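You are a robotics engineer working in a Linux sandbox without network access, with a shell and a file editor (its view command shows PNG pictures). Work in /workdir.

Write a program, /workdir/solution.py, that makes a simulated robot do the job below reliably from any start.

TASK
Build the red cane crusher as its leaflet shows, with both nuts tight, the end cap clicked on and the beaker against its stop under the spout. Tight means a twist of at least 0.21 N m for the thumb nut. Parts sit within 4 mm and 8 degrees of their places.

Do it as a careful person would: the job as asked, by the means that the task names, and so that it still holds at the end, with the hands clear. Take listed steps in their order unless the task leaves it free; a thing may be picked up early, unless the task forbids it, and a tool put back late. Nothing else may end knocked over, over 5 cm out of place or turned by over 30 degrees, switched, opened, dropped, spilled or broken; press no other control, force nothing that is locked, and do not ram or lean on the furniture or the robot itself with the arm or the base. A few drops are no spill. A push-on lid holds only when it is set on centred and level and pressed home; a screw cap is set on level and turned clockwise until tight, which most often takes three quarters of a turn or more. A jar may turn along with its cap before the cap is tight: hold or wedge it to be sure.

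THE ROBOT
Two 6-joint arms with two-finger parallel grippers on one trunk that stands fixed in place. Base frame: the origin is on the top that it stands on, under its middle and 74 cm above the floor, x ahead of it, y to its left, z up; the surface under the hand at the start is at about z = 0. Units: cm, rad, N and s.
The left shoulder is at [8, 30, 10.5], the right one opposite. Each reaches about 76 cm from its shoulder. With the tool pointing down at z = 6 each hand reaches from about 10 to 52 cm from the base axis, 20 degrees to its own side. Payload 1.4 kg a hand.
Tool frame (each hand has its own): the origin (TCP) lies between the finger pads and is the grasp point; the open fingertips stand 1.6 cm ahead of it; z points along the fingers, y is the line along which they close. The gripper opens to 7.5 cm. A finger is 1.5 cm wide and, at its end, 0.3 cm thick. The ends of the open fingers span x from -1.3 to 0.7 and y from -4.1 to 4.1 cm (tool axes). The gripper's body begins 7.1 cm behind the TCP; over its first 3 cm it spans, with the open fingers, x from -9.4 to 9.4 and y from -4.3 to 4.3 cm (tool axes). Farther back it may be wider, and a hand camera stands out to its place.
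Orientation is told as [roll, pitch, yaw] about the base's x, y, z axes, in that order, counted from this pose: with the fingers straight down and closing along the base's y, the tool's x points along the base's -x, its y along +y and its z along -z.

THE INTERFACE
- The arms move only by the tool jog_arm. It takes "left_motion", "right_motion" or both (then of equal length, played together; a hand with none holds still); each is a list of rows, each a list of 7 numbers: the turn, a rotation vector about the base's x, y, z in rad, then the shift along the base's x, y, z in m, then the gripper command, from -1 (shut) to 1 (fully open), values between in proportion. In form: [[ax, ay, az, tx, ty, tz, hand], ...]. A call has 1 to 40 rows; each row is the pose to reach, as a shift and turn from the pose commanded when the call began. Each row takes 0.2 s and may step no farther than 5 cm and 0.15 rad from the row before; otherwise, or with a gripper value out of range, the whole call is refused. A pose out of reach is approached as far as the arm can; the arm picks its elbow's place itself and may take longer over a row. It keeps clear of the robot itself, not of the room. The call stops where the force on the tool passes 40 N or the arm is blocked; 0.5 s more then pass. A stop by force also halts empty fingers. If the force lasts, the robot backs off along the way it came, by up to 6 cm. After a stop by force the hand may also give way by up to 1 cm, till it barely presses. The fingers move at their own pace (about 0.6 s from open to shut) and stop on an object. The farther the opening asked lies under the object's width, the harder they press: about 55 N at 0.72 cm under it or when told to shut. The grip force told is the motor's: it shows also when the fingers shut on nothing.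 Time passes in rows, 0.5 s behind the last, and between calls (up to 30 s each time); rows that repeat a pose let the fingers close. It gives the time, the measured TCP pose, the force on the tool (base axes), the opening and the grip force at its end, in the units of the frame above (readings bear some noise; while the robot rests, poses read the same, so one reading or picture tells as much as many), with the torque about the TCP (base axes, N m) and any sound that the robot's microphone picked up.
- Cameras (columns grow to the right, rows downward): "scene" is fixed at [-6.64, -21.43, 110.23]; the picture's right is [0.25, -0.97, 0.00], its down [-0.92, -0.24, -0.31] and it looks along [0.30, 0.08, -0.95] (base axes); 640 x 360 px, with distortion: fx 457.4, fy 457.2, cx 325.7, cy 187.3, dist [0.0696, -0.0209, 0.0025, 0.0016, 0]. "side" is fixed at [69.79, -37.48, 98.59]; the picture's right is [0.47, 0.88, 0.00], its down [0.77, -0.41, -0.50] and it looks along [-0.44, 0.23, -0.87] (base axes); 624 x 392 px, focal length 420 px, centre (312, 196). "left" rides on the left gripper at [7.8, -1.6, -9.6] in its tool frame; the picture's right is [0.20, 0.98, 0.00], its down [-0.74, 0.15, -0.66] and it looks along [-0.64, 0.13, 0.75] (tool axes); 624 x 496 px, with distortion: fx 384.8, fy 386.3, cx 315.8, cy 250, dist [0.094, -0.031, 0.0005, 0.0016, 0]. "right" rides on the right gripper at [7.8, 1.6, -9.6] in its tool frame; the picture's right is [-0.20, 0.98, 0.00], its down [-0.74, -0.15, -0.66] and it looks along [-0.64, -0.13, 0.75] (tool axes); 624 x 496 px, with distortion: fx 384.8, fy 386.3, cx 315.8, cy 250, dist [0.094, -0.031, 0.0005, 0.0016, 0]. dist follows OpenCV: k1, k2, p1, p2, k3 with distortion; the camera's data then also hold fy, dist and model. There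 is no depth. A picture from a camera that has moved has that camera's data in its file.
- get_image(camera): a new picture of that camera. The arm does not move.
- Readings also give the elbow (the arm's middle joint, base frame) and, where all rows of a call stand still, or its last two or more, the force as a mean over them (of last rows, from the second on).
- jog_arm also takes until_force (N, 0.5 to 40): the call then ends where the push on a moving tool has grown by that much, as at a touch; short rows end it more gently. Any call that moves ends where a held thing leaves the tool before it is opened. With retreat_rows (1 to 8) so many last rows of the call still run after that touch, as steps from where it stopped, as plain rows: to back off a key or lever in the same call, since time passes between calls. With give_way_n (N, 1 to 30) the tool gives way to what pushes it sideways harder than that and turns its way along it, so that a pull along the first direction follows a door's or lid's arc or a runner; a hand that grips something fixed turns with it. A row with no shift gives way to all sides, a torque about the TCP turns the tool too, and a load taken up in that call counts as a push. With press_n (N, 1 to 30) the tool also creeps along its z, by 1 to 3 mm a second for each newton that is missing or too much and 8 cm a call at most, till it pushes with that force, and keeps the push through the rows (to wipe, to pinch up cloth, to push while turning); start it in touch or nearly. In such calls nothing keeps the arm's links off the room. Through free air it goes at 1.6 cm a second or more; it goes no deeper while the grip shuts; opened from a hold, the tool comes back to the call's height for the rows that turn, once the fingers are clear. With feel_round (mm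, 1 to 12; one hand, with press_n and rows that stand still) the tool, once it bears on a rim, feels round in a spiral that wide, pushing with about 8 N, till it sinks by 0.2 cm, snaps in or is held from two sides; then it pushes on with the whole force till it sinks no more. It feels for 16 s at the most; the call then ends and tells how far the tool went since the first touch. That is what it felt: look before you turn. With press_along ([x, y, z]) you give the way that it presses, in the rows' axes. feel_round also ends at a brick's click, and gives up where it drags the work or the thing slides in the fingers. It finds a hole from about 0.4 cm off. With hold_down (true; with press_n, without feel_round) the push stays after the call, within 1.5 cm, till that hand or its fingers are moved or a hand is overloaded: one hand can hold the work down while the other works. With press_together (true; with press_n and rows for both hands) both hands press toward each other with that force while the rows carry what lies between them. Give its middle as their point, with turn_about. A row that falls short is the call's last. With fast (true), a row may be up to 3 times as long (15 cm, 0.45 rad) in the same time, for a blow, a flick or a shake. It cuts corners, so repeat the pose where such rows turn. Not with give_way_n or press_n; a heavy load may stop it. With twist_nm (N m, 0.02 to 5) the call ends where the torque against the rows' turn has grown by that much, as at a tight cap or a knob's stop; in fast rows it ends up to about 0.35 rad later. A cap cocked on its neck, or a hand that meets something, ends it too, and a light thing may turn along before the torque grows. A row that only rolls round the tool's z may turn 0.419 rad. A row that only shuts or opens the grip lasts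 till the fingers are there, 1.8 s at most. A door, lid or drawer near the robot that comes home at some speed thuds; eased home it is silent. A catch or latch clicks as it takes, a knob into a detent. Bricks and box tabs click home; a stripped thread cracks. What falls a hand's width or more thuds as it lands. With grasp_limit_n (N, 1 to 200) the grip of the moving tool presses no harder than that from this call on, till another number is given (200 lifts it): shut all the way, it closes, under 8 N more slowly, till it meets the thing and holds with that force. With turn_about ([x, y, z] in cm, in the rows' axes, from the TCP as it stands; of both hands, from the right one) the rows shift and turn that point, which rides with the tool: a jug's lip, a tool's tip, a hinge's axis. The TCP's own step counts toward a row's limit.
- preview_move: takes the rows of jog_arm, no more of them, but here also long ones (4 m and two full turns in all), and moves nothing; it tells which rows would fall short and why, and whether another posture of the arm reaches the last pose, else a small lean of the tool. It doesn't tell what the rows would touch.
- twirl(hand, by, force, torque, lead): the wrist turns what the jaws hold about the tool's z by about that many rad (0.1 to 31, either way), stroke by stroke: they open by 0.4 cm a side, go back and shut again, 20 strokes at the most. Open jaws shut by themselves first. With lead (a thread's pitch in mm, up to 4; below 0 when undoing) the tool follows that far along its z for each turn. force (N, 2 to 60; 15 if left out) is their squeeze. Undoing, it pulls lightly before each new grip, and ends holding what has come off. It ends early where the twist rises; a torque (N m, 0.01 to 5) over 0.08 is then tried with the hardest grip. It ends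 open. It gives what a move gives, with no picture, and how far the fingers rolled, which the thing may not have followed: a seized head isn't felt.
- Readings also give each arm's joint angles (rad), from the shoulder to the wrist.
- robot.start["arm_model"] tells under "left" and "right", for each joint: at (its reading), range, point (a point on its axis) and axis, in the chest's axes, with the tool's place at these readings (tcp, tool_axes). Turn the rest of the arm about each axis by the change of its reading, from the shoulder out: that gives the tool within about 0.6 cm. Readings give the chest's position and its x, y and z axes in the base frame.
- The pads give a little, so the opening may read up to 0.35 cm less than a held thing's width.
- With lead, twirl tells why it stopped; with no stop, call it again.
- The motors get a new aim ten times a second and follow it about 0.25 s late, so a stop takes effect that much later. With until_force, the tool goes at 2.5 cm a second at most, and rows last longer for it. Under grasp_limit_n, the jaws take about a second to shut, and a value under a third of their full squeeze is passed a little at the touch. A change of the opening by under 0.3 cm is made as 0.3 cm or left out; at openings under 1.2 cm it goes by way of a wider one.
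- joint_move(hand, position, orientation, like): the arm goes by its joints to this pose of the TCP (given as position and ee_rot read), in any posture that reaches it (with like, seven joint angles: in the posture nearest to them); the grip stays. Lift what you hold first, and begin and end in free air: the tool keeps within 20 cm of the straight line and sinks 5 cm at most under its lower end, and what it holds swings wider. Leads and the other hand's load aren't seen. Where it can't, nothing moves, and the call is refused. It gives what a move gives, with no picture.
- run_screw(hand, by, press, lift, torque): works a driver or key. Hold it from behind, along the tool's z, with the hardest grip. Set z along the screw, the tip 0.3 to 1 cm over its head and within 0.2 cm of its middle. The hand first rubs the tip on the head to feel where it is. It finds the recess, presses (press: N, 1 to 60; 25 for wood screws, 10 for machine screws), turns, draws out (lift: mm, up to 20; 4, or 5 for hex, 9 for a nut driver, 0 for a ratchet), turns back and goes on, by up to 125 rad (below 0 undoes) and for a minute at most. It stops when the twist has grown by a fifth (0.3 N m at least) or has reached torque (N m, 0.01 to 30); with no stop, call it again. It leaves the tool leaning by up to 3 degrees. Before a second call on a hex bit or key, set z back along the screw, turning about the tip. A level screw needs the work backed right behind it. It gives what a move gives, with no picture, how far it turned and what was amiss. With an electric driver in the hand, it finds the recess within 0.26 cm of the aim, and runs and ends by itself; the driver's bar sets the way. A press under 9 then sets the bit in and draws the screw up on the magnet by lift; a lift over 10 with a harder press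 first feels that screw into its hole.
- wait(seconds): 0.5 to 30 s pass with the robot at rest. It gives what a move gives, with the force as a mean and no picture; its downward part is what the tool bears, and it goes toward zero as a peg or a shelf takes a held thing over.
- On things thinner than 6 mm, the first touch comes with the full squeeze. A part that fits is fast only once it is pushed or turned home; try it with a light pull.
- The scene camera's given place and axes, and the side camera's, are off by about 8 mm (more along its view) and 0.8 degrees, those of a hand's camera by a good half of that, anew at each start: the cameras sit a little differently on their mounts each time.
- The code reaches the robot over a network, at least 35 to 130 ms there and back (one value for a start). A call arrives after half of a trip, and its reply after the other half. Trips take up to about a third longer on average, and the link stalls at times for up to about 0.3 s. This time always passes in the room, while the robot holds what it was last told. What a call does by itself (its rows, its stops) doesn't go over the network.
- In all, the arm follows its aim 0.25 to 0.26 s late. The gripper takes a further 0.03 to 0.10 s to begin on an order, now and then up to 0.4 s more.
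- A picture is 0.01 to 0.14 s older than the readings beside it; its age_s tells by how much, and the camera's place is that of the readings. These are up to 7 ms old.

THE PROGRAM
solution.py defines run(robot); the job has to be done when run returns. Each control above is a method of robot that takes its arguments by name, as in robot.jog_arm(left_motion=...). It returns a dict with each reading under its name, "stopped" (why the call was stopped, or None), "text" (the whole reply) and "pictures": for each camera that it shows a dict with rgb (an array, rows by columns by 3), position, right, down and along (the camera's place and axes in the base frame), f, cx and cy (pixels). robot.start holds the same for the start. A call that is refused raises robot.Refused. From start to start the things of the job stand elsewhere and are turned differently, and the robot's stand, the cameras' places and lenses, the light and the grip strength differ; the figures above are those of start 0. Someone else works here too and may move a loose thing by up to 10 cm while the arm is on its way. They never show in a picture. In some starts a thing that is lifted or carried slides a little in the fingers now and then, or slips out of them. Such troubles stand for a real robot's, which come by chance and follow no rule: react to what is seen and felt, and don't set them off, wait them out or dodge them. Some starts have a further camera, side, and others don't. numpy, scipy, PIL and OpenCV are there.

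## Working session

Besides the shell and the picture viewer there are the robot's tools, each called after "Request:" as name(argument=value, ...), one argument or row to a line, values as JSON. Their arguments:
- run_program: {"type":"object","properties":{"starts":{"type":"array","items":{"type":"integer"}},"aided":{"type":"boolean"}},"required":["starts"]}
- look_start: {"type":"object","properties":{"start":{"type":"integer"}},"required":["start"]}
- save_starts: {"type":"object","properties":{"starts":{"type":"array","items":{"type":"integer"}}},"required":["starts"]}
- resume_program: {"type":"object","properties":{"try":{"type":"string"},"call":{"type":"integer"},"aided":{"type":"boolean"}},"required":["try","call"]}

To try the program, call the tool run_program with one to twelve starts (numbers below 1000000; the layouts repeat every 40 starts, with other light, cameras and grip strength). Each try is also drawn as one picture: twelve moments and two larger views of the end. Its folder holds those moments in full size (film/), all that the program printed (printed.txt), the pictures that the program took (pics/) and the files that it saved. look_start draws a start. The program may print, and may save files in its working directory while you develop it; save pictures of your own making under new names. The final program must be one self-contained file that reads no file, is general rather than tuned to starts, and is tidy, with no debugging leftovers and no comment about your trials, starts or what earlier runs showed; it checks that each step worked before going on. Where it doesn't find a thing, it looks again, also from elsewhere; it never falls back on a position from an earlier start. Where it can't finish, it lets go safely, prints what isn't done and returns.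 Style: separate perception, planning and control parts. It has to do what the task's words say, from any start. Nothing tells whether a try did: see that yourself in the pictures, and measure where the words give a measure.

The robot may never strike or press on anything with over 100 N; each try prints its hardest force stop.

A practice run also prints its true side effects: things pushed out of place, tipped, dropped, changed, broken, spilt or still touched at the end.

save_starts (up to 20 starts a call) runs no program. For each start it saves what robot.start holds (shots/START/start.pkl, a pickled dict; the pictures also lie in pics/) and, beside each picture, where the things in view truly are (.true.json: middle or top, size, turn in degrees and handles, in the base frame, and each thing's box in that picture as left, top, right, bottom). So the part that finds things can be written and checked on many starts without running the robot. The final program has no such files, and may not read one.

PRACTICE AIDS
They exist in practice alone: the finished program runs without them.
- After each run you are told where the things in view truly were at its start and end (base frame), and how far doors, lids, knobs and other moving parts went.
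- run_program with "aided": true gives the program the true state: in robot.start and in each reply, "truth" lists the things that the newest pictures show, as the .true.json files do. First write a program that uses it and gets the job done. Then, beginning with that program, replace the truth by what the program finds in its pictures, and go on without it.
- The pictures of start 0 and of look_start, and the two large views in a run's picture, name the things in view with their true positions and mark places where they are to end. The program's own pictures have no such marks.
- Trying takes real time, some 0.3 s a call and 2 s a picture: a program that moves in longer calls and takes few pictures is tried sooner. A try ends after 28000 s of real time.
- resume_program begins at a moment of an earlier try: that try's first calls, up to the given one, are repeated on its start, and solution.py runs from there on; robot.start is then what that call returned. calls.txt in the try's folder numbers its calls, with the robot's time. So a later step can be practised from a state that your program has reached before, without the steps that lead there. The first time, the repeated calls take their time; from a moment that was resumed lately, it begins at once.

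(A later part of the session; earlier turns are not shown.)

```bash
cd /workdir; cat src/c_shape.py src/d_sight.py
```

```text
# ======================================================================================================================
# The kit
# ======================================================================================================================

class Shape:
    """A part as solids: `rough` ones to keep clear of, `fine` ones whose edges are matched with pictures."""

    def __init__(self, fine, rough=None, rings=(), lines=(), pitch=0.16):
        """Further edges may be given: `rings` as (x, y, z, radius, outward z), `lines` as (a, b, outward)."""
        self.fine, self.rough, self.pitch = fine, rough or fine, pitch
        rows = np.concatenate([edge for solid in fine if not solid.smooth for edge in self._edges_of(solid)])
        turn = np.linspace(0, 2 * np.pi, 8, endpoint=False)[:, None] + np.pi / 8
        around = np.cos(turn) * rows[:, None, 6:9] + np.sin(turn) * np.cross(rows[:, 3:6], rows[:, 6:9])[:, None]
        free = ~np.any([solid.holds(rows[:, None, :3] + 0.04 * around) for solid in fine], 0)
        rows[:, 6:9] = unit((around * free[..., None]).sum(1))
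        rows = [rows[np.isin(free.sum(1), (1, 2, 3, 5, 6, 7))]]
        for x, y, z, radius, outward in rings:
            rows.append(self._ring((x, y), radius, z))
            rows[-1][:, 6:9] = outward * Z
        self.sides = [(s, inverse(s.at), self._line(*(np.outer((-1, 1), Z) * s.half), X)) for s in fine if s.round]
        self.creases = np.concatenate(rows + [self._line(*np.array(line, float)) for line in lines])
        points = self.creases[:, :3]
        self.middle = (points.min(0) + points.max(0)) / 2
        self.size = norm(points - self.middle).max()

    def _ring(self, middle, radius, z):
        count = max(14, int(2 * np.pi * radius / self.pitch))
        out = heading(np.arange(count) * 2 * np.pi / count)
        return np.c_[(*middle, z) + radius * out, np.cross(Z, out), out, np.full(count, 2 * np.pi * radius / count)]

    def _line(self, a, b, out):
        count = int(norm(b - a) / self.pitch + 0.013) + 1
        share = (np.arange(count)[:, None] + 0.5) / count
        return np.c_[a + (b - a) * share, np.tile([*unit(b - a), *out, norm(b - a) / count], (count, 1))]

    @staticmethod
    def _placed(rows, t):
        turned = (rows[:, :9].reshape(-1, 3) @ t[:3, :3].T).reshape(-1, 9)
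        turned[:, :3] += t[:3, 3]
        return np.hstack([turned, rows[:, 9:]])

    def _edges_of(self, solid):
        circles = list(solid.bores) + [(0, 0, solid.half[0])] * solid.round
        edges = [self._ring((x, y), r, end * solid.half[2]) for x, y, r in circles for end in (-1, 1)]
        if not solid.round:
            for axis, a, b in itertools.product(range(3), (-1, 1), (-1, 1)):
                ends = [np.roll([end, a, b], axis) * solid.half for end in (-1, 1)]
                edges.append(self._line(*ends, np.roll(Y, axis)))
        return [self._placed(rows, solid.at) for rows in edges]

    def edges(self, eye):
        """Rows (point, tangent, outward direction, length) of the creases and of the outlines seen from `eye`."""
        rows = [self.creases]
        for solid, into, line in self.sides:
            x, y, _ = carry(into, eye)
            swing = np.arccos(min(1.0, solid.half[0] / np.hypot(x, y)))
            for angle in np.arctan2(y, x) + np.array([-swing, swing]):
                side = line.copy()
                side[:, 6:8] = np.cos(angle), np.sin(angle)
                side[:, :2] = side[:, 6:8] * solid.half[0]
                rows.append(self._placed(side, solid.at))
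        return np.concatenate(rows)


@dataclass(eq=False)
class Grip:
    """The fingers close across `width` about a point of a part, which then lies about `depth` ahead of the TCP. Where
    `past` is given, the fingertips reach just so far past that point along the part's axis, from its top and from its
    bottom."""
    point: tuple
    width: float
    depth: float = 1.0
    past: tuple = None
    effort: float = 0.0
    turns: int = 24


@dataclass(eq=False)
class Kind:
    """A kind of part, with its z along its axis. `tints` are the colours that it shows, `rests` the tilts about its x
    in which it lies, and `fold` tells how often it repeats about its axis (0 if it is round). `puts` holds the tilts in
    which it may be let go on the table, each with the tilt that it then takes."""
    name: str
    shape: Shape
    tints: tuple = ()
    rests: tuple = (0,)
    fold: int = 0
    grips: tuple = ()
    puts: tuple = ((0, 0),)
    mass: float = 0.02

    def __post_init__(self):
        rim = np.concatenate([heading(np.arange(16) * np.pi / 8) + end * Z for end in (-1, 1)])
        self.hulls = [carry(s.at, (rim if s.round else lattice(*[(-1, 1)] * 3)) * s.half) for s in self.shape.rough]
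        self.corners = np.concatenate(self.hulls)
        self.balls = np.concatenate([_balls_of(solid) for solid in self.shape.rough])
        self.centre = np.average([s.at[:3, 3] for s in self.shape.rough], 0, [s.half.prod() for s in self.shape.rough])

    def resting(self, axes, middle, level):
        """The pose in which the part, so turned, stands on a level with its middle over a point."""
        origin = np.r_[middle[:2], 0] - axes @ self.shape.middle
        origin[2] = level - (self.corners @ axes[2]).min()
        return pose(origin, axes)


def _balls_of(solid):
    radius = min(solid.half.min(), 1.2)
    counts = np.ceil(2 * (solid.half - radius) / max(radius, 0.6) - 0.01).astype(int) + 1
    points = lattice(*[np.linspace(radius - half, half - radius, n) for half, n in zip(solid.half, counts)])
    if solid.round:
        points[:, :2] *= np.abs(points[:, :2]).max(1, keepdims=True) / np.maximum(norm(points[:, :2], True), 1e-9)
    return np.c_[carry(solid.at, points), np.full(len(points), 1.15 * radius)]


SOCKETS = ((-3.1, 1.55), (3.1, 1.55), (0.0, 4.85))
STUDS = ((-8.2, 3.2), (8.2, 3.2))
BOARD_TOP, BASE_TOP, TRAY_FLOOR, SOCKET_TOP, STUD_TOP = 1.2, 1.6, 8.0, 9.2, 18.6
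PLATE_TOP, THREAD = 17.1, 0.75
STOP_MIDDLE = np.array([0.0, -5.62, 0.0])


def _base_shape():
    fine = [block((-11.5, 11.5), (-9, 9), (0, BASE_TOP)), block((-7, 7), (0.45, 5.95), (BASE_TOP, 7)),
            block((-10.5, 10.5), (-1.3, 7.7), (7, TRAY_FLOOR)), block((-1.3, 1.3), (-4, -1.3), (7.7, 7.95)),
            block((-10.5, 10.5), (7.4, 7.7), (TRAY_FLOOR, 8.7))]
    for side in (-1, 1):
        fine += [block((10.2 * side, 10.5 * side), (-1.3, 7.4), (TRAY_FLOOR, 8.7)),
                 block((1.0 * side, 10.2 * side), (-1.3, -1.0), (TRAY_FLOOR, 8.7)),
                 block((1.1 * side, 1.3 * side), (-4, -1.3), (7.95, 8.2))]
    fine += [tube(0.4, TRAY_FLOOR, STUD_TOP, at=at) for at in STUDS]
    fine += [tube(1.41, TRAY_FLOOR, SOCKET_TOP, 0.92, at) for at in SOCKETS]
    stop = [block((2.63, 2.93), (-1.18, 1.18), (BASE_TOP, 2.35)).moved(pose(STOP_MIDDLE) @ spin(k * np.pi / 4))
            for k in range(5)]
    return Shape(fine, fine + stop, pitch=0.3)


def _roll_shape(top):
    return Shape([tube(0.59, 0, 1.5), tube(2.14, 1.5, 7.4), tube(0.59, 7.4, top)], pitch=0.2)


def _gear_shape():
    tooth = np.array([[1.82, -0.29, 0], [2.2, -0.23, 0], [2.55, -0.09, 0]])
    outline = np.concatenate([carry(spin(k * np.pi / 6), np.r_[tooth, tooth[::-1] * [1, -1, 1]]) for k in range(12)])
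    sides = list(zip(outline, np.roll(outline, -1, 0)))
    teeth = [block((1.7, 2.45), (-0.15, 0.15), (0, 1), smooth=True).moved(spin(k * np.pi / 6)) for k in range(12)]
    return Shape([tube(1.2, 1, 2, 0.63), tube(1.82, 0, 1, 0.63, smooth=True)] + teeth,
                 [tube(1.2, 1, 2), tube(2.55, 0, 1)], rings=[(0, 0, 0, 0.6, -1)],
                 lines=[(a, b, unit(np.cross(b - a, Z))) for a, b in sides] + [(a + Z, b + Z, Z) for a, b in sides])


def _crank_shape():
    end = (8.8, 0)
    arm = [tube(1.3, 0, 2, 0.62), block((1, 8.8), (-0.73, 0.73), (0.4, 1.3)), tube(1, 0, 1.6, at=end)]
    handle = [tube(r, z0, z1, at=end, smooth=True) for r, z0, z1 in ((0.85, 1.6, 2.8), (1.1, 2.8, 5.4), (1, 5.4, 6.25))]
    return Shape(arm + handle, arm + [tube(1.15, 1.6, 6.6, at=end)], rings=[(*end, 6.6, 0.6, 1)], pitch=0.2)


def _plate_shape():
    holes = [(x, y - 3.2, 0.46) for x, y in STUDS] + [(x, y - 3.2, 0.93) for x, y in SOCKETS]
    return Shape([block((-10, 10), (-3, 3), (0, 0.8), holes)], pitch=0.2)


def _stand_shape():
    """A leaflet's stand: the card leans towards +x, over the foot sheet, on two gussets."""
    lean = pose(axes=rot_about(Y, 25.3 * DEG))
    card, sheet = block((0, 0.3), (-21.1, 21.1), (0, 29.6)).moved(lean), block((0, 17.2), (-21.1, 21.1), (0, 0.25))
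    tip, top = np.array([16.1, 0, 0.25]), carry(lean, (0.3, 0, 23))
    slope = pose(tip, rot_onto(Z, unit(top - tip)))
    gussets = [block((-deep, 0), (y - 0.15, y + 0.15), (low, high)).moved(slope)
               for y in (-12.7, 12.7) for deep, low, high in ((13, -1, 9), (8.5, 9, 15), (4, 15, 21.4))]
    return Shape([card, sheet], [card, sheet] + gussets, pitch=0.5,
                 lines=[(top + y * Y, tip + y * Y, unit([1, 0, 0.3])) for y in (-12.7, 12.7)])


BASE = Kind("base", _base_shape())
BUSH = Kind("bush", Shape([tube(0.87, 0, 1.1, 0.63), tube(1.25, 1.1, 1.55, 0.63, smooth=True),
                           tube(1.25, 1.1, 1.7, 0.78)], [tube(0.87, 0, 1.1), tube(1.25, 1.1, 1.7)]),
            ("brass",), (0, 180, 71, 90), 0,
            [Grip((0, 0, 1.4), 2.5, past=(0.68, 0.18)), Grip((0, 0, 0.45), 1.74, past=(0.3, 0.5), effort=0.2)],
            ((0, 0), (71, 71), (103, 71)))
SHORT_ROLL = Kind("short roll", _roll_shape(11.3), ("grey", "black", "busy", "tall"), (0, 90), 0,
                  [Grip((0, 0, 5.0), 4.28, 0.0), Grip((0, 0, 6.4), 4.28, 0.4), Grip((0, 0, 9.3), 1.18, 0.0, effort=0.3)],
                  ((90, 90),), 0.3)
LONG_ROLL = Kind("long roll", _roll_shape(14.4), SHORT_ROLL.tints, (0, 90), 0,
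                 SHORT_ROLL.grips + [Grip((0, 0, 12.0), 1.18, 0.4, effort=0.4)], ((90, 90),), 0.3)
SLEEVE = Kind("sleeve", Shape([tube(0.94, 0, 8.3, 0.55)]), ("black", "grey", "tall"), (0, 90), 0,
              [Grip((0, 0, 6.6), 1.88, 0.4), Grip((0, 0, 4.2), 1.88)], ((0, 0), (90, 90)), 0.03)
PLATE = Kind("top plate", _plate_shape(), ("red",), (0,), 1, [Grip((0, 0, 0.4), 6.0, past=(0.65, 0.65), turns=2)],
             mass=0.17)
NUT = Kind("thumb nut", Shape([tube(0.87, 0, 0.5, 0.5), tube(1.47, 0.5, 1.5, 0.42)]), ("brass",), (0, 90, 55, 180), 0,
           [Grip((0, 0, 1.0), 2.9, past=(0.65, 0.35))], ((0, 0), (20, 0), (90, 90), (103, 90)))
GEAR = Kind("gear", _gear_shape(), ("black", "grey"), (0, 180, 24, 150), 12, [Grip((0, 0, 1.6), 2.4, past=(0.5, 0.3))],
            ((0, 0), (30, 0), (90, 90)), 0.03)
CRANK = Kind("crank", _crank_shape(), ("grey",), (0, 85, -85), 1,
             [Grip((0, 0, 1.3), 2.6, past=(0.9, 0.5)), Grip((8.8, 0, 4.2), 2.2, effort=4.0)],
             ((0, 0), (89, 89), (-89, -89)), 0.06)
CAP = Kind("end cap", Shape([tube(1.2, 0, 1.25)], [tube(1.2, 0, 1.6)], rings=[(0, 0, 0, 0.66, -1)]), ("black",),
           (0, 180, 90), 0, [Grip((0, 0, 0.75), 2.4, past=(0.5, 0.55))], ((0, 0), (20, 0), (90, 90), (103, 90)))
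BEAKER = Kind("beaker", Shape([tube(2.52, 0, 0.2, smooth=True), tube(2.52, 0, 4.8, 2.37)], [tube(2.52, 0, 4.8)],
                              pitch=0.25), ("grey",), (0, 25, 90), 0, [Grip((0, 0, 3.4), 5.04, 0.4)],
              ((0, 0), (20, 0), (90, 90)))
TILE = block((-14, 14), (-14, 14), (0, BOARD_TOP))
BOARDS = {1: Shape([TILE] + [tube(1.6, BOARD_TOP, 2.9, 0.66, (9.05, y)) for y in (-8.5, 0, 8.5)], pitch=0.3),
          -1: Shape([TILE], [TILE] + [block((6.3, 13.7), (y - 0.5, y + 0.5), (1.2, 2.2)) for y in (-5, 5)], pitch=0.3)}
STAND = _stand_shape()


@dataclass(eq=False)
class Seat:
    """A part's place in the base's frame, to which it comes from the direction `out`. On its way it enters or passes
    something at each of the distances in `gates`, and it falls the last `drop` on its own. `shaft` is the seat of the
    roll over whose shaft it goes."""
    kind: Kind
    place: tuple
    gates: tuple
    drop: float = 0.0
    shaft: "Seat" = None
    out: tuple = (0, 0, 1)


ROLL_SEATS = [Seat(kind, (*at, 8.3), (1.5,)) for kind, at in zip((LONG_ROLL, SHORT_ROLL, SHORT_ROLL), SOCKETS[::-1])]


def _on_shaft(kind, roll, z, gates=(), drop=0.0):
    top = roll.place[2] + roll.kind.corners[:, 2].max()
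    return Seat(kind, (*roll.place[:2], z), (top - z, *gates), drop, roll)


SEATS = ([Seat(BUSH, (*roll.place[:2], 8.1), (1.1,), 0.45) for roll in ROLL_SEATS] + ROLL_SEATS
         + [Seat(SLEEVE, (*at, TRAY_FLOOR), (STUD_TOP - TRAY_FLOOR,)) for at in STUDS]
         + [Seat(PLATE, (0, 3.2, 16.3), (6.4, 3.3, 2.3))]
         + [_on_shaft(BUSH, roll, 16.0, (1.1,), 0.45) for roll in ROLL_SEATS]
         + [Seat(NUT, (*at, PLATE_TOP + THREAD), (STUD_TOP - PLATE_TOP - THREAD,)) for at in STUDS]
         + [_on_shaft(GEAR, roll, 17.7, (1.0,) * (roll.kind is SHORT_ROLL)) for roll in ROLL_SEATS]
         + [_on_shaft(CRANK, ROLL_SEATS[0], 19.7), _on_shaft(CAP, ROLL_SEATS[0], 21.7),
            Seat(BEAKER, (0, -5.6, BASE_TOP + 0.1), (1.3,), out=(0, -0.995, 0.1))])
COUNTS = {seat.kind: sum(other.kind is seat.kind for other in SEATS) for seat in SEATS}
# ======================================================================================================================
# Perception: matching shapes with pictures
# ======================================================================================================================

BORDER = 50


def doubt(turn, shift):
    """A covariance of a pose from the spreads of its turn and of its shift."""
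    return np.diag(np.r_[np.ones(3) * turn, np.ones(3) * shift] ** 2)


@dataclass(eq=False)
class Frame:
    """An uncertain pose, told in its parent's frame."""
    at: np.ndarray
    cov: np.ndarray
    parent: "Frame" = None

    def world(self):
        return self.parent.world() @ self.at if self.parent else self.at

    def chain(self):
        return [self] + (self.parent.chain() if self.parent else [])


def sample(image, pixels):
    flat = pixels.reshape(len(pixels), -1, 2).astype(np.float32)
    values = cv2.remap(image, flat, None, cv2.INTER_LINEAR, borderMode=cv2.BORDER_REPLICATE)
    return values.reshape(pixels.shape[:-1] + image.shape[2:])


class Picture:
    """A picture with its lens, its camera's frame and the balls of the robot that may hide things in it."""

    def __init__(self, shot, hand, read, frame, robot_balls):
        self.rgb, self.hand, self.read, self.frame, self.robot_balls = shot["rgb"], hand, read, frame, robot_balls
        self.focal = np.array([shot["f"], shot.get("fy", shot["f"])])
        self.centre = np.array([shot["cx"], shot["cy"]])
        self.dist = np.array(shot.get("dist", np.zeros(5)), float)
        self.size = np.array(self.rgb.shape[1::-1])

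    def eye(self):
        return self.frame.world()[:3, 3]

    def project(self, points):
        """Pixels and depths of points."""
        local = carry(inverse(self.frame.world()), np.reshape(points, (-1, 3))).reshape(np.shape(points))
        x, y = np.moveaxis(np.clip(local[..., :2] / np.maximum(local[..., 2:], 0.5), -1.4, 1.4), -1, 0)
        k1, k2, p1, p2, k3 = self.dist
        r2 = x * x + y * y
        gain = 1 + r2 * (k1 + r2 * (k2 + r2 * k3))
        bent = np.stack([x * gain + 2 * p1 * x * y + p2 * (r2 + 2 * x * x),
                         y * gain + 2 * p2 * x * y + p1 * (r2 + 2 * y * y)], -1)
        return bent * self.focal + self.centre, local[..., 2]

    def slopes(self, pixels):
        """x / z and y / z in the camera's frame for pixels."""
        lens = np.array([[self.focal[0], 0, self.centre[0]], [0, self.focal[1], self.centre[1]], [0, 0, 1]])
        return cv2.undistortPoints(np.array(pixels, float).reshape(-1, 1, 2), lens, self.dist)[:, 0]

    def on_level(self, pixels, z):
        """Where the rays of pixels meet the level z."""
        rays = np.c_[self.slopes(pixels), np.ones(len(pixels))] @ self.frame.world()[:3, :3].T
        return self.eye() + rays * ((z - self.eye()[2]) / np.minimum(rays[:, 2:], -1e-3))

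    def faces(self, point, size=0.0):
        """Whether a ball may lie in the picture."""
        pixel, depth = self.project(point)
        return 3 < depth < 75 and np.all(np.abs(pixel - self.size / 2) < self.size / 2 + size * self.focal / depth)

    def shows(self, points, border=4, pad=0.18):
        """Which points lie in the picture and not behind the robot."""
        pixels, depth = self.project(points)
        seen = (depth > 3) & np.all((pixels > border) & (pixels < self.size - 1 - border), -1)
        if seen.any():
            balls, radii = self.robot_balls[0] - self.eye(), self.robot_balls[1] + pad
            rays = points[seen] - self.eye()
            near = in_the_way(balls, radii, rays) & (norm(balls) > radii + 2.3)
            along = unit(rays) @ balls[near].T
            seen[seen] = ~np.any((dot(balls[near], balls[near]) - along ** 2 < radii[near] ** 2) & (along > 0)
                                 & (along < norm(rays, True)), 1)
        return seen

    def clear_of_robot(self, pad=5):
        """A mask of the pixels that do not show the robot."""
        mask = np.full(self.rgb.shape[:2], 255, np.uint8)
        middles, radii = self.robot_balls
        pixels, depths = self.project(middles)
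        ranges = norm(middles - self.eye())
        for k in np.flatnonzero((depths > 0.55 * ranges) & (ranges > radii + 2.5)):
            size = self.focal[0] * radii[k] / depths[k] * (1 + ranges[k] / depths[k]) / 2
            cv2.circle(mask, pixels[k].astype(int), int(size + pad), 0, -1)
        return mask

    @functools.lru_cache(12)
    def tones(self):
        """Log brightness and two log colour ratios, smoothed."""
        mix = np.array([[0.3, 0.5, 0.2], [1.3, -1.3, 0.0], [0.45, 0.45, -0.9]], np.float32)
        return cv2.GaussianBlur(cv2.transform(cv2.log(self.rgb + np.float32(22)), mix), (0, 0), 0.8)

    @functools.lru_cache(12)
    def ridges(self):
        """Each pixel's edge as a vector at twice its angle, of a length that levels off at one; with a border."""
        gx, gy = (cv2.Scharr(self.tones(), cv2.CV_32F, d, 1 - d, scale=1 / 32) for d in (1, 0))
        xx, yy, xy = (cv2.GaussianBlur(cv2.transform(a * b, np.ones((1, 3))), (0, 0), 0.7)
                      for a, b in ((gx, gx), (gy, gy), (gx, gy)))
        floor = max(0.022 ** 2, 3 * float(np.percentile((xx + yy)[::4, ::4], 30)))
        scale = floor + 0.6 * (xx + yy) + 0.6 * cv2.GaussianBlur(xx + yy, (0, 0), 2.5)
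        return cv2.copyMakeBorder(cv2.merge([(xx - yy) / scale, 2 * xy / scale]), *[BORDER] * 4, cv2.BORDER_CONSTANT)

    def hues(self):
        """Warmth, reddishness and log brightness."""
        mix = np.array([[1, 0, -1], [1, -2, 1], [0.3, 0.5, 0.2]], np.float32)
        return cv2.transform(cv2.log(cv2.GaussianBlur(self.rgb, (0, 0), 1.0) + np.float32(12)), mix)


def in_the_way(middles, radii, rays):
    """Which balls may meet any of the rays; all are told from the eye."""
    sight = rays.mean(0)
    share = np.clip(middles @ sight / (sight @ sight), 0, 1)
    return norm(middles - share[:, None] * sight) < radii + norm(rays - sight).max()


def unhidden(points, eye, solids):
    """Which points no solid hides from the eye."""
    seen, rays = np.ones(len(points), bool), points - eye
    if len(points) and len(solids):
        middles, halves = np.array([s.at[:3, 3] for s in solids]), np.array([s.half for s in solids])
        for solid in itertools.compress(solids, in_the_way(middles - eye, norm(halves), rays)):
            enter, leave = solid.span(eye, rays)
            seen &= ~((enter < leave - 1e-6) & (enter < 1) & (leave > 0))
    return seen


class Outline:
    """The edges of a shape that a picture should show."""

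    def __init__(self, picture, shape, frame, screens=()):
        self.picture, self.frame = picture, frame
        at = frame.world()
        eye = carry(inverse(at), picture.eye())
        rows = shape.edges(eye)
        stride = max(1, int(2.5 * norm(eye - shape.middle) / picture.focal[0] / shape.pitch))
        rows = rows[::stride]
        rows = rows[unhidden(rows[:, :3] + 0.025 * rows[:, 6:9], eye, shape.fine)]
        whole = len(rows)
        points = carry(at, rows[:, :3] + 0.025 * rows[:, 6:9])
        seen = picture.shows(points)
        seen[seen] = unhidden(points[seen], picture.eye(), screens)
        self.rows, self.share = rows[seen], seen.sum() / max(whole, 1)
        self.stride = stride

    def lay(self):
        """Points, pixels, normals in the picture and weights of the edge samples, as the frames stand now."""
        at = self.frame.world()
        points = carry(at, self.rows[:, :3])
        pixels, _ = self.picture.project(points)
        along = (self.picture.project(points + 0.01 * self.rows[:, 3:6] @ at[:3, :3].T)[0] - pixels) / 0.01
        weights = np.minimum(1.0, norm(along) * self.rows[:, 9] * self.stride / 4)
        return points, pixels, unit(along)[:, ::-1] * [1, -1], weights

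    def scores(self, reach=0, step=1):
        """The summed edge response for each shift in the picture, on a square of `reach` steps, and the weight."""
        _, pixels, normals, weights = self.lay()
        if not len(pixels):
            return np.zeros((2 * reach + 1,) * 2, np.float32), 0.0
        twice = (np.c_[normals[:, 0] ** 2 - normals[:, 1] ** 2, 2 * normals.prod(1)] * weights[:, None])
        if not reach:
            return np.sum(sample(self.picture.ridges(), pixels[None] + BORDER)[0] * twice, keepdims=True), weights.sum()
        span = 2 * reach * step + 1
        windows = np.lib.stride_tricks.sliding_window_view(self.picture.ridges(), (span, span), (0, 1))
        columns, rows = np.round(np.clip(pixels, 0, self.picture.size - 1)).astype(int).T + BORDER - reach * step
        found = windows[..., ::step, ::step][rows, columns]
        return np.einsum("nkab,nk->ab", found, twice.astype(np.float32)), weights.sum()

    def misses(self, reach):
        """Points, normals and weights of the samples, with how many pixels off the nearest good edge lies. Beyond a
        reach of 3 pixels the outline is matched as a whole."""
        points, pixels, normals, weights = self.lay()
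        if reach > 3:
            shifts = lattice(*[np.arange(-reach, reach + 1)] * 2)[:, ::-1]
            scores, weight = self.scores(reach)
            merit = cv2.GaussianBlur(scores, (0, 0), 0.7).ravel() * (1 - 0.15 * dot(shifts, shifts) / reach ** 2)
            return points, normals, weights * np.clip(merit.max() / (weight + 2), 0, 1), normals @ shifts[merit.argmax()]
        steps = np.arange(-reach - 1.0, reach + 1.25, 0.5)
        line = pixels[:, None] + steps[:, None] * normals[:, None]
        aside = 1.2 * normals[:, None, ::-1] * [1, -1]
        tones = sum(sample(self.picture.tones(), line + k * aside) for k in (-1, 0, 1)) / 3
        slope, steps = norm(tones[:, 2:] - tones[:, :-2]), steps[1:-1]
        peak = (slope[:, 1:-1] >= slope[:, :-2]) & (slope[:, 1:-1] > slope[:, 2:])
        merit = peak * np.sqrt(slope[:, 1:-1]) * np.exp(-0.8 * (steps[1:-1] / reach) ** 2)
        row, k = np.arange(len(points)), merit.argmax(1) + 1
        before, top, after = (slope[row, k + d] for d in (-1, 0, 1))
        miss = steps[k] + 0.25 * (after - before) / np.maximum(2 * top - before - after, 1e-6)
        return points, normals, weights * peak.any(1) * top ** 2 / (top ** 2 + 0.025 ** 2), np.clip(miss, -9, 9)

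    def pulls(self, points, normals):
        """For each frame on which the samples depend, how its step moves them along their normals (pixels)."""
        camera = self.picture.frame.world()
        local = carry(inverse(camera), points)
        rate = np.c_[normals, -dot(normals, local[:, :2]) / local[:, 2]] * self.picture.focal[0] / local[:, 2:]
        rate = rate @ camera[:3, :3].T
        mine, cameras = self.frame.chain(), self.picture.frame.chain()
        for frame in mine + cameras:
            sign = (frame in mine) - (frame in cameras)
            if sign:
                axes = frame.parent.world()[:3, :3] if frame.parent else np.eye(3)
                yield frame, sign * np.c_[np.cross(points - frame.world()[:3, 3], rate) @ axes, rate @ axes]


def agreement(outlines):
    """How well outlines lie on edges, from about 0 to 1, and how much edge there is to tell by."""
    total, weight = np.sum([(0.0, 0.0)] + [(s[0, 0], w) for s, w in (o.scores() for o in outlines)], 0)
    return total / (weight + 2), weight


def edge_terms(outlines, frames, reach):
    """For all edge samples: how each step of the frames moves them, their weights and their misses."""
    terms = []
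    for outline in outlines:
        points, normals, weights, misses = outline.misses(reach)
        rates = np.zeros((len(points), len(frames), 6))
        for frame, pull in outline.pulls(points, normals):
            if frame in frames:
                rates[:, frames.index(frame)] = pull
        terms.append((rates.reshape(len(points), -1), weights / (1 + weights.sum() / 150), misses))
    return (np.concatenate(column) for column in zip(*terms))


def settle(outlines, priors=None, reaches=(3, 2.5, 2, 1.6, 1.6), keep=True):
    """Moves the frames so that the outlines lie on edges. With `keep`, what was learnt goes into their covariances."""
    outlines = [o for o in outlines if len(o.rows) > 3]
    frames = list(dict.fromkeys(f for o in outlines for f in o.frame.chain() + o.picture.frame.chain()))
    frames = [f for f in frames if f.cov is not None]
    if not frames:
        return
    priors = {f: (priors or {}).get(f, f.at) for f in frames}
    stiffness = block_diag(*[np.linalg.inv(f.cov) for f in frames])
    for reach in reaches:
        rates, weights, misses = edge_terms(outlines, frames, reach)
        back = stiffness @ np.concatenate([step_between(f.at, priors[f]) for f in frames])
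        step = np.zeros(len(back))
        for width in (0.6, 0.4, 0.3):
            trusted = rates.T * (weights / (1 + ((misses - rates @ step) / (width * reach)) ** 2) ** 1.5)
            knowledge = stiffness + trusted @ rates
            step = np.linalg.solve(knowledge, back + trusted @ misses)
        for frame, move in zip(frames, step.reshape(-1, 6)):
            frame.at = nudged(frame.at, move)
    if keep:
        cov = np.linalg.inv(knowledge).reshape(len(frames), 6, len(frames), 6)
        for k, frame in enumerate(frames):
            frame.cov = cov[k, :, k]


def seek(shape, at, pictures, shifts, screens=(), bonus=None):
    """The shift of a pose at which a shape's edges best meet the pictures': (evidence, shifted pose). `bonus` gives
    further scores for the shifts in a picture."""
    middle, frame, total = carry(at, shape.middle), Frame(at, None), np.zeros(len(shifts))
    for picture in pictures:
        pixels = picture.project(np.r_[[middle], middle + shifts])[0]
        offsets = pixels[1:] - pixels[0]
        step = 1 if np.abs(offsets).max() < 14 else 2
        reach = int(min(np.abs(offsets).max() + 2, BORDER) / step)
        scores, weight = Outline(picture, shape, frame, screens).scores(reach, step)
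        scores = (cv2.dilate(scores, None) + scores) / 2 + (bonus(at, picture, reach, step) if bonus else 0)
        total += sample(scores, (offsets / step + reach)[None])[0] - 0.2 * weight
    return total.max(), shifted(at, shifts[total.argmax()])


def refine(shape, at, pictures, screens, cov, reaches=(3, 2.5, 2)):
    """A shape's frame settled on pictures, with the weight of its edges and their agreement. The cameras give way as
    far as they are in doubt, and are put back."""
    frame = Frame(at, cov)
    priors = {each: each.at for each in [frame] + [picture.frame for picture in pictures]}
    for part in (reaches[:2], reaches[2:]):
        outlines = [Outline(picture, shape, frame, screens) for picture in pictures]
        settle(outlines, priors, part, keep=False)
    fit, weight = agreement(outlines)
    for picture in pictures:
        picture.frame.at = priors[picture.frame]
    return weight, fit, frame
```

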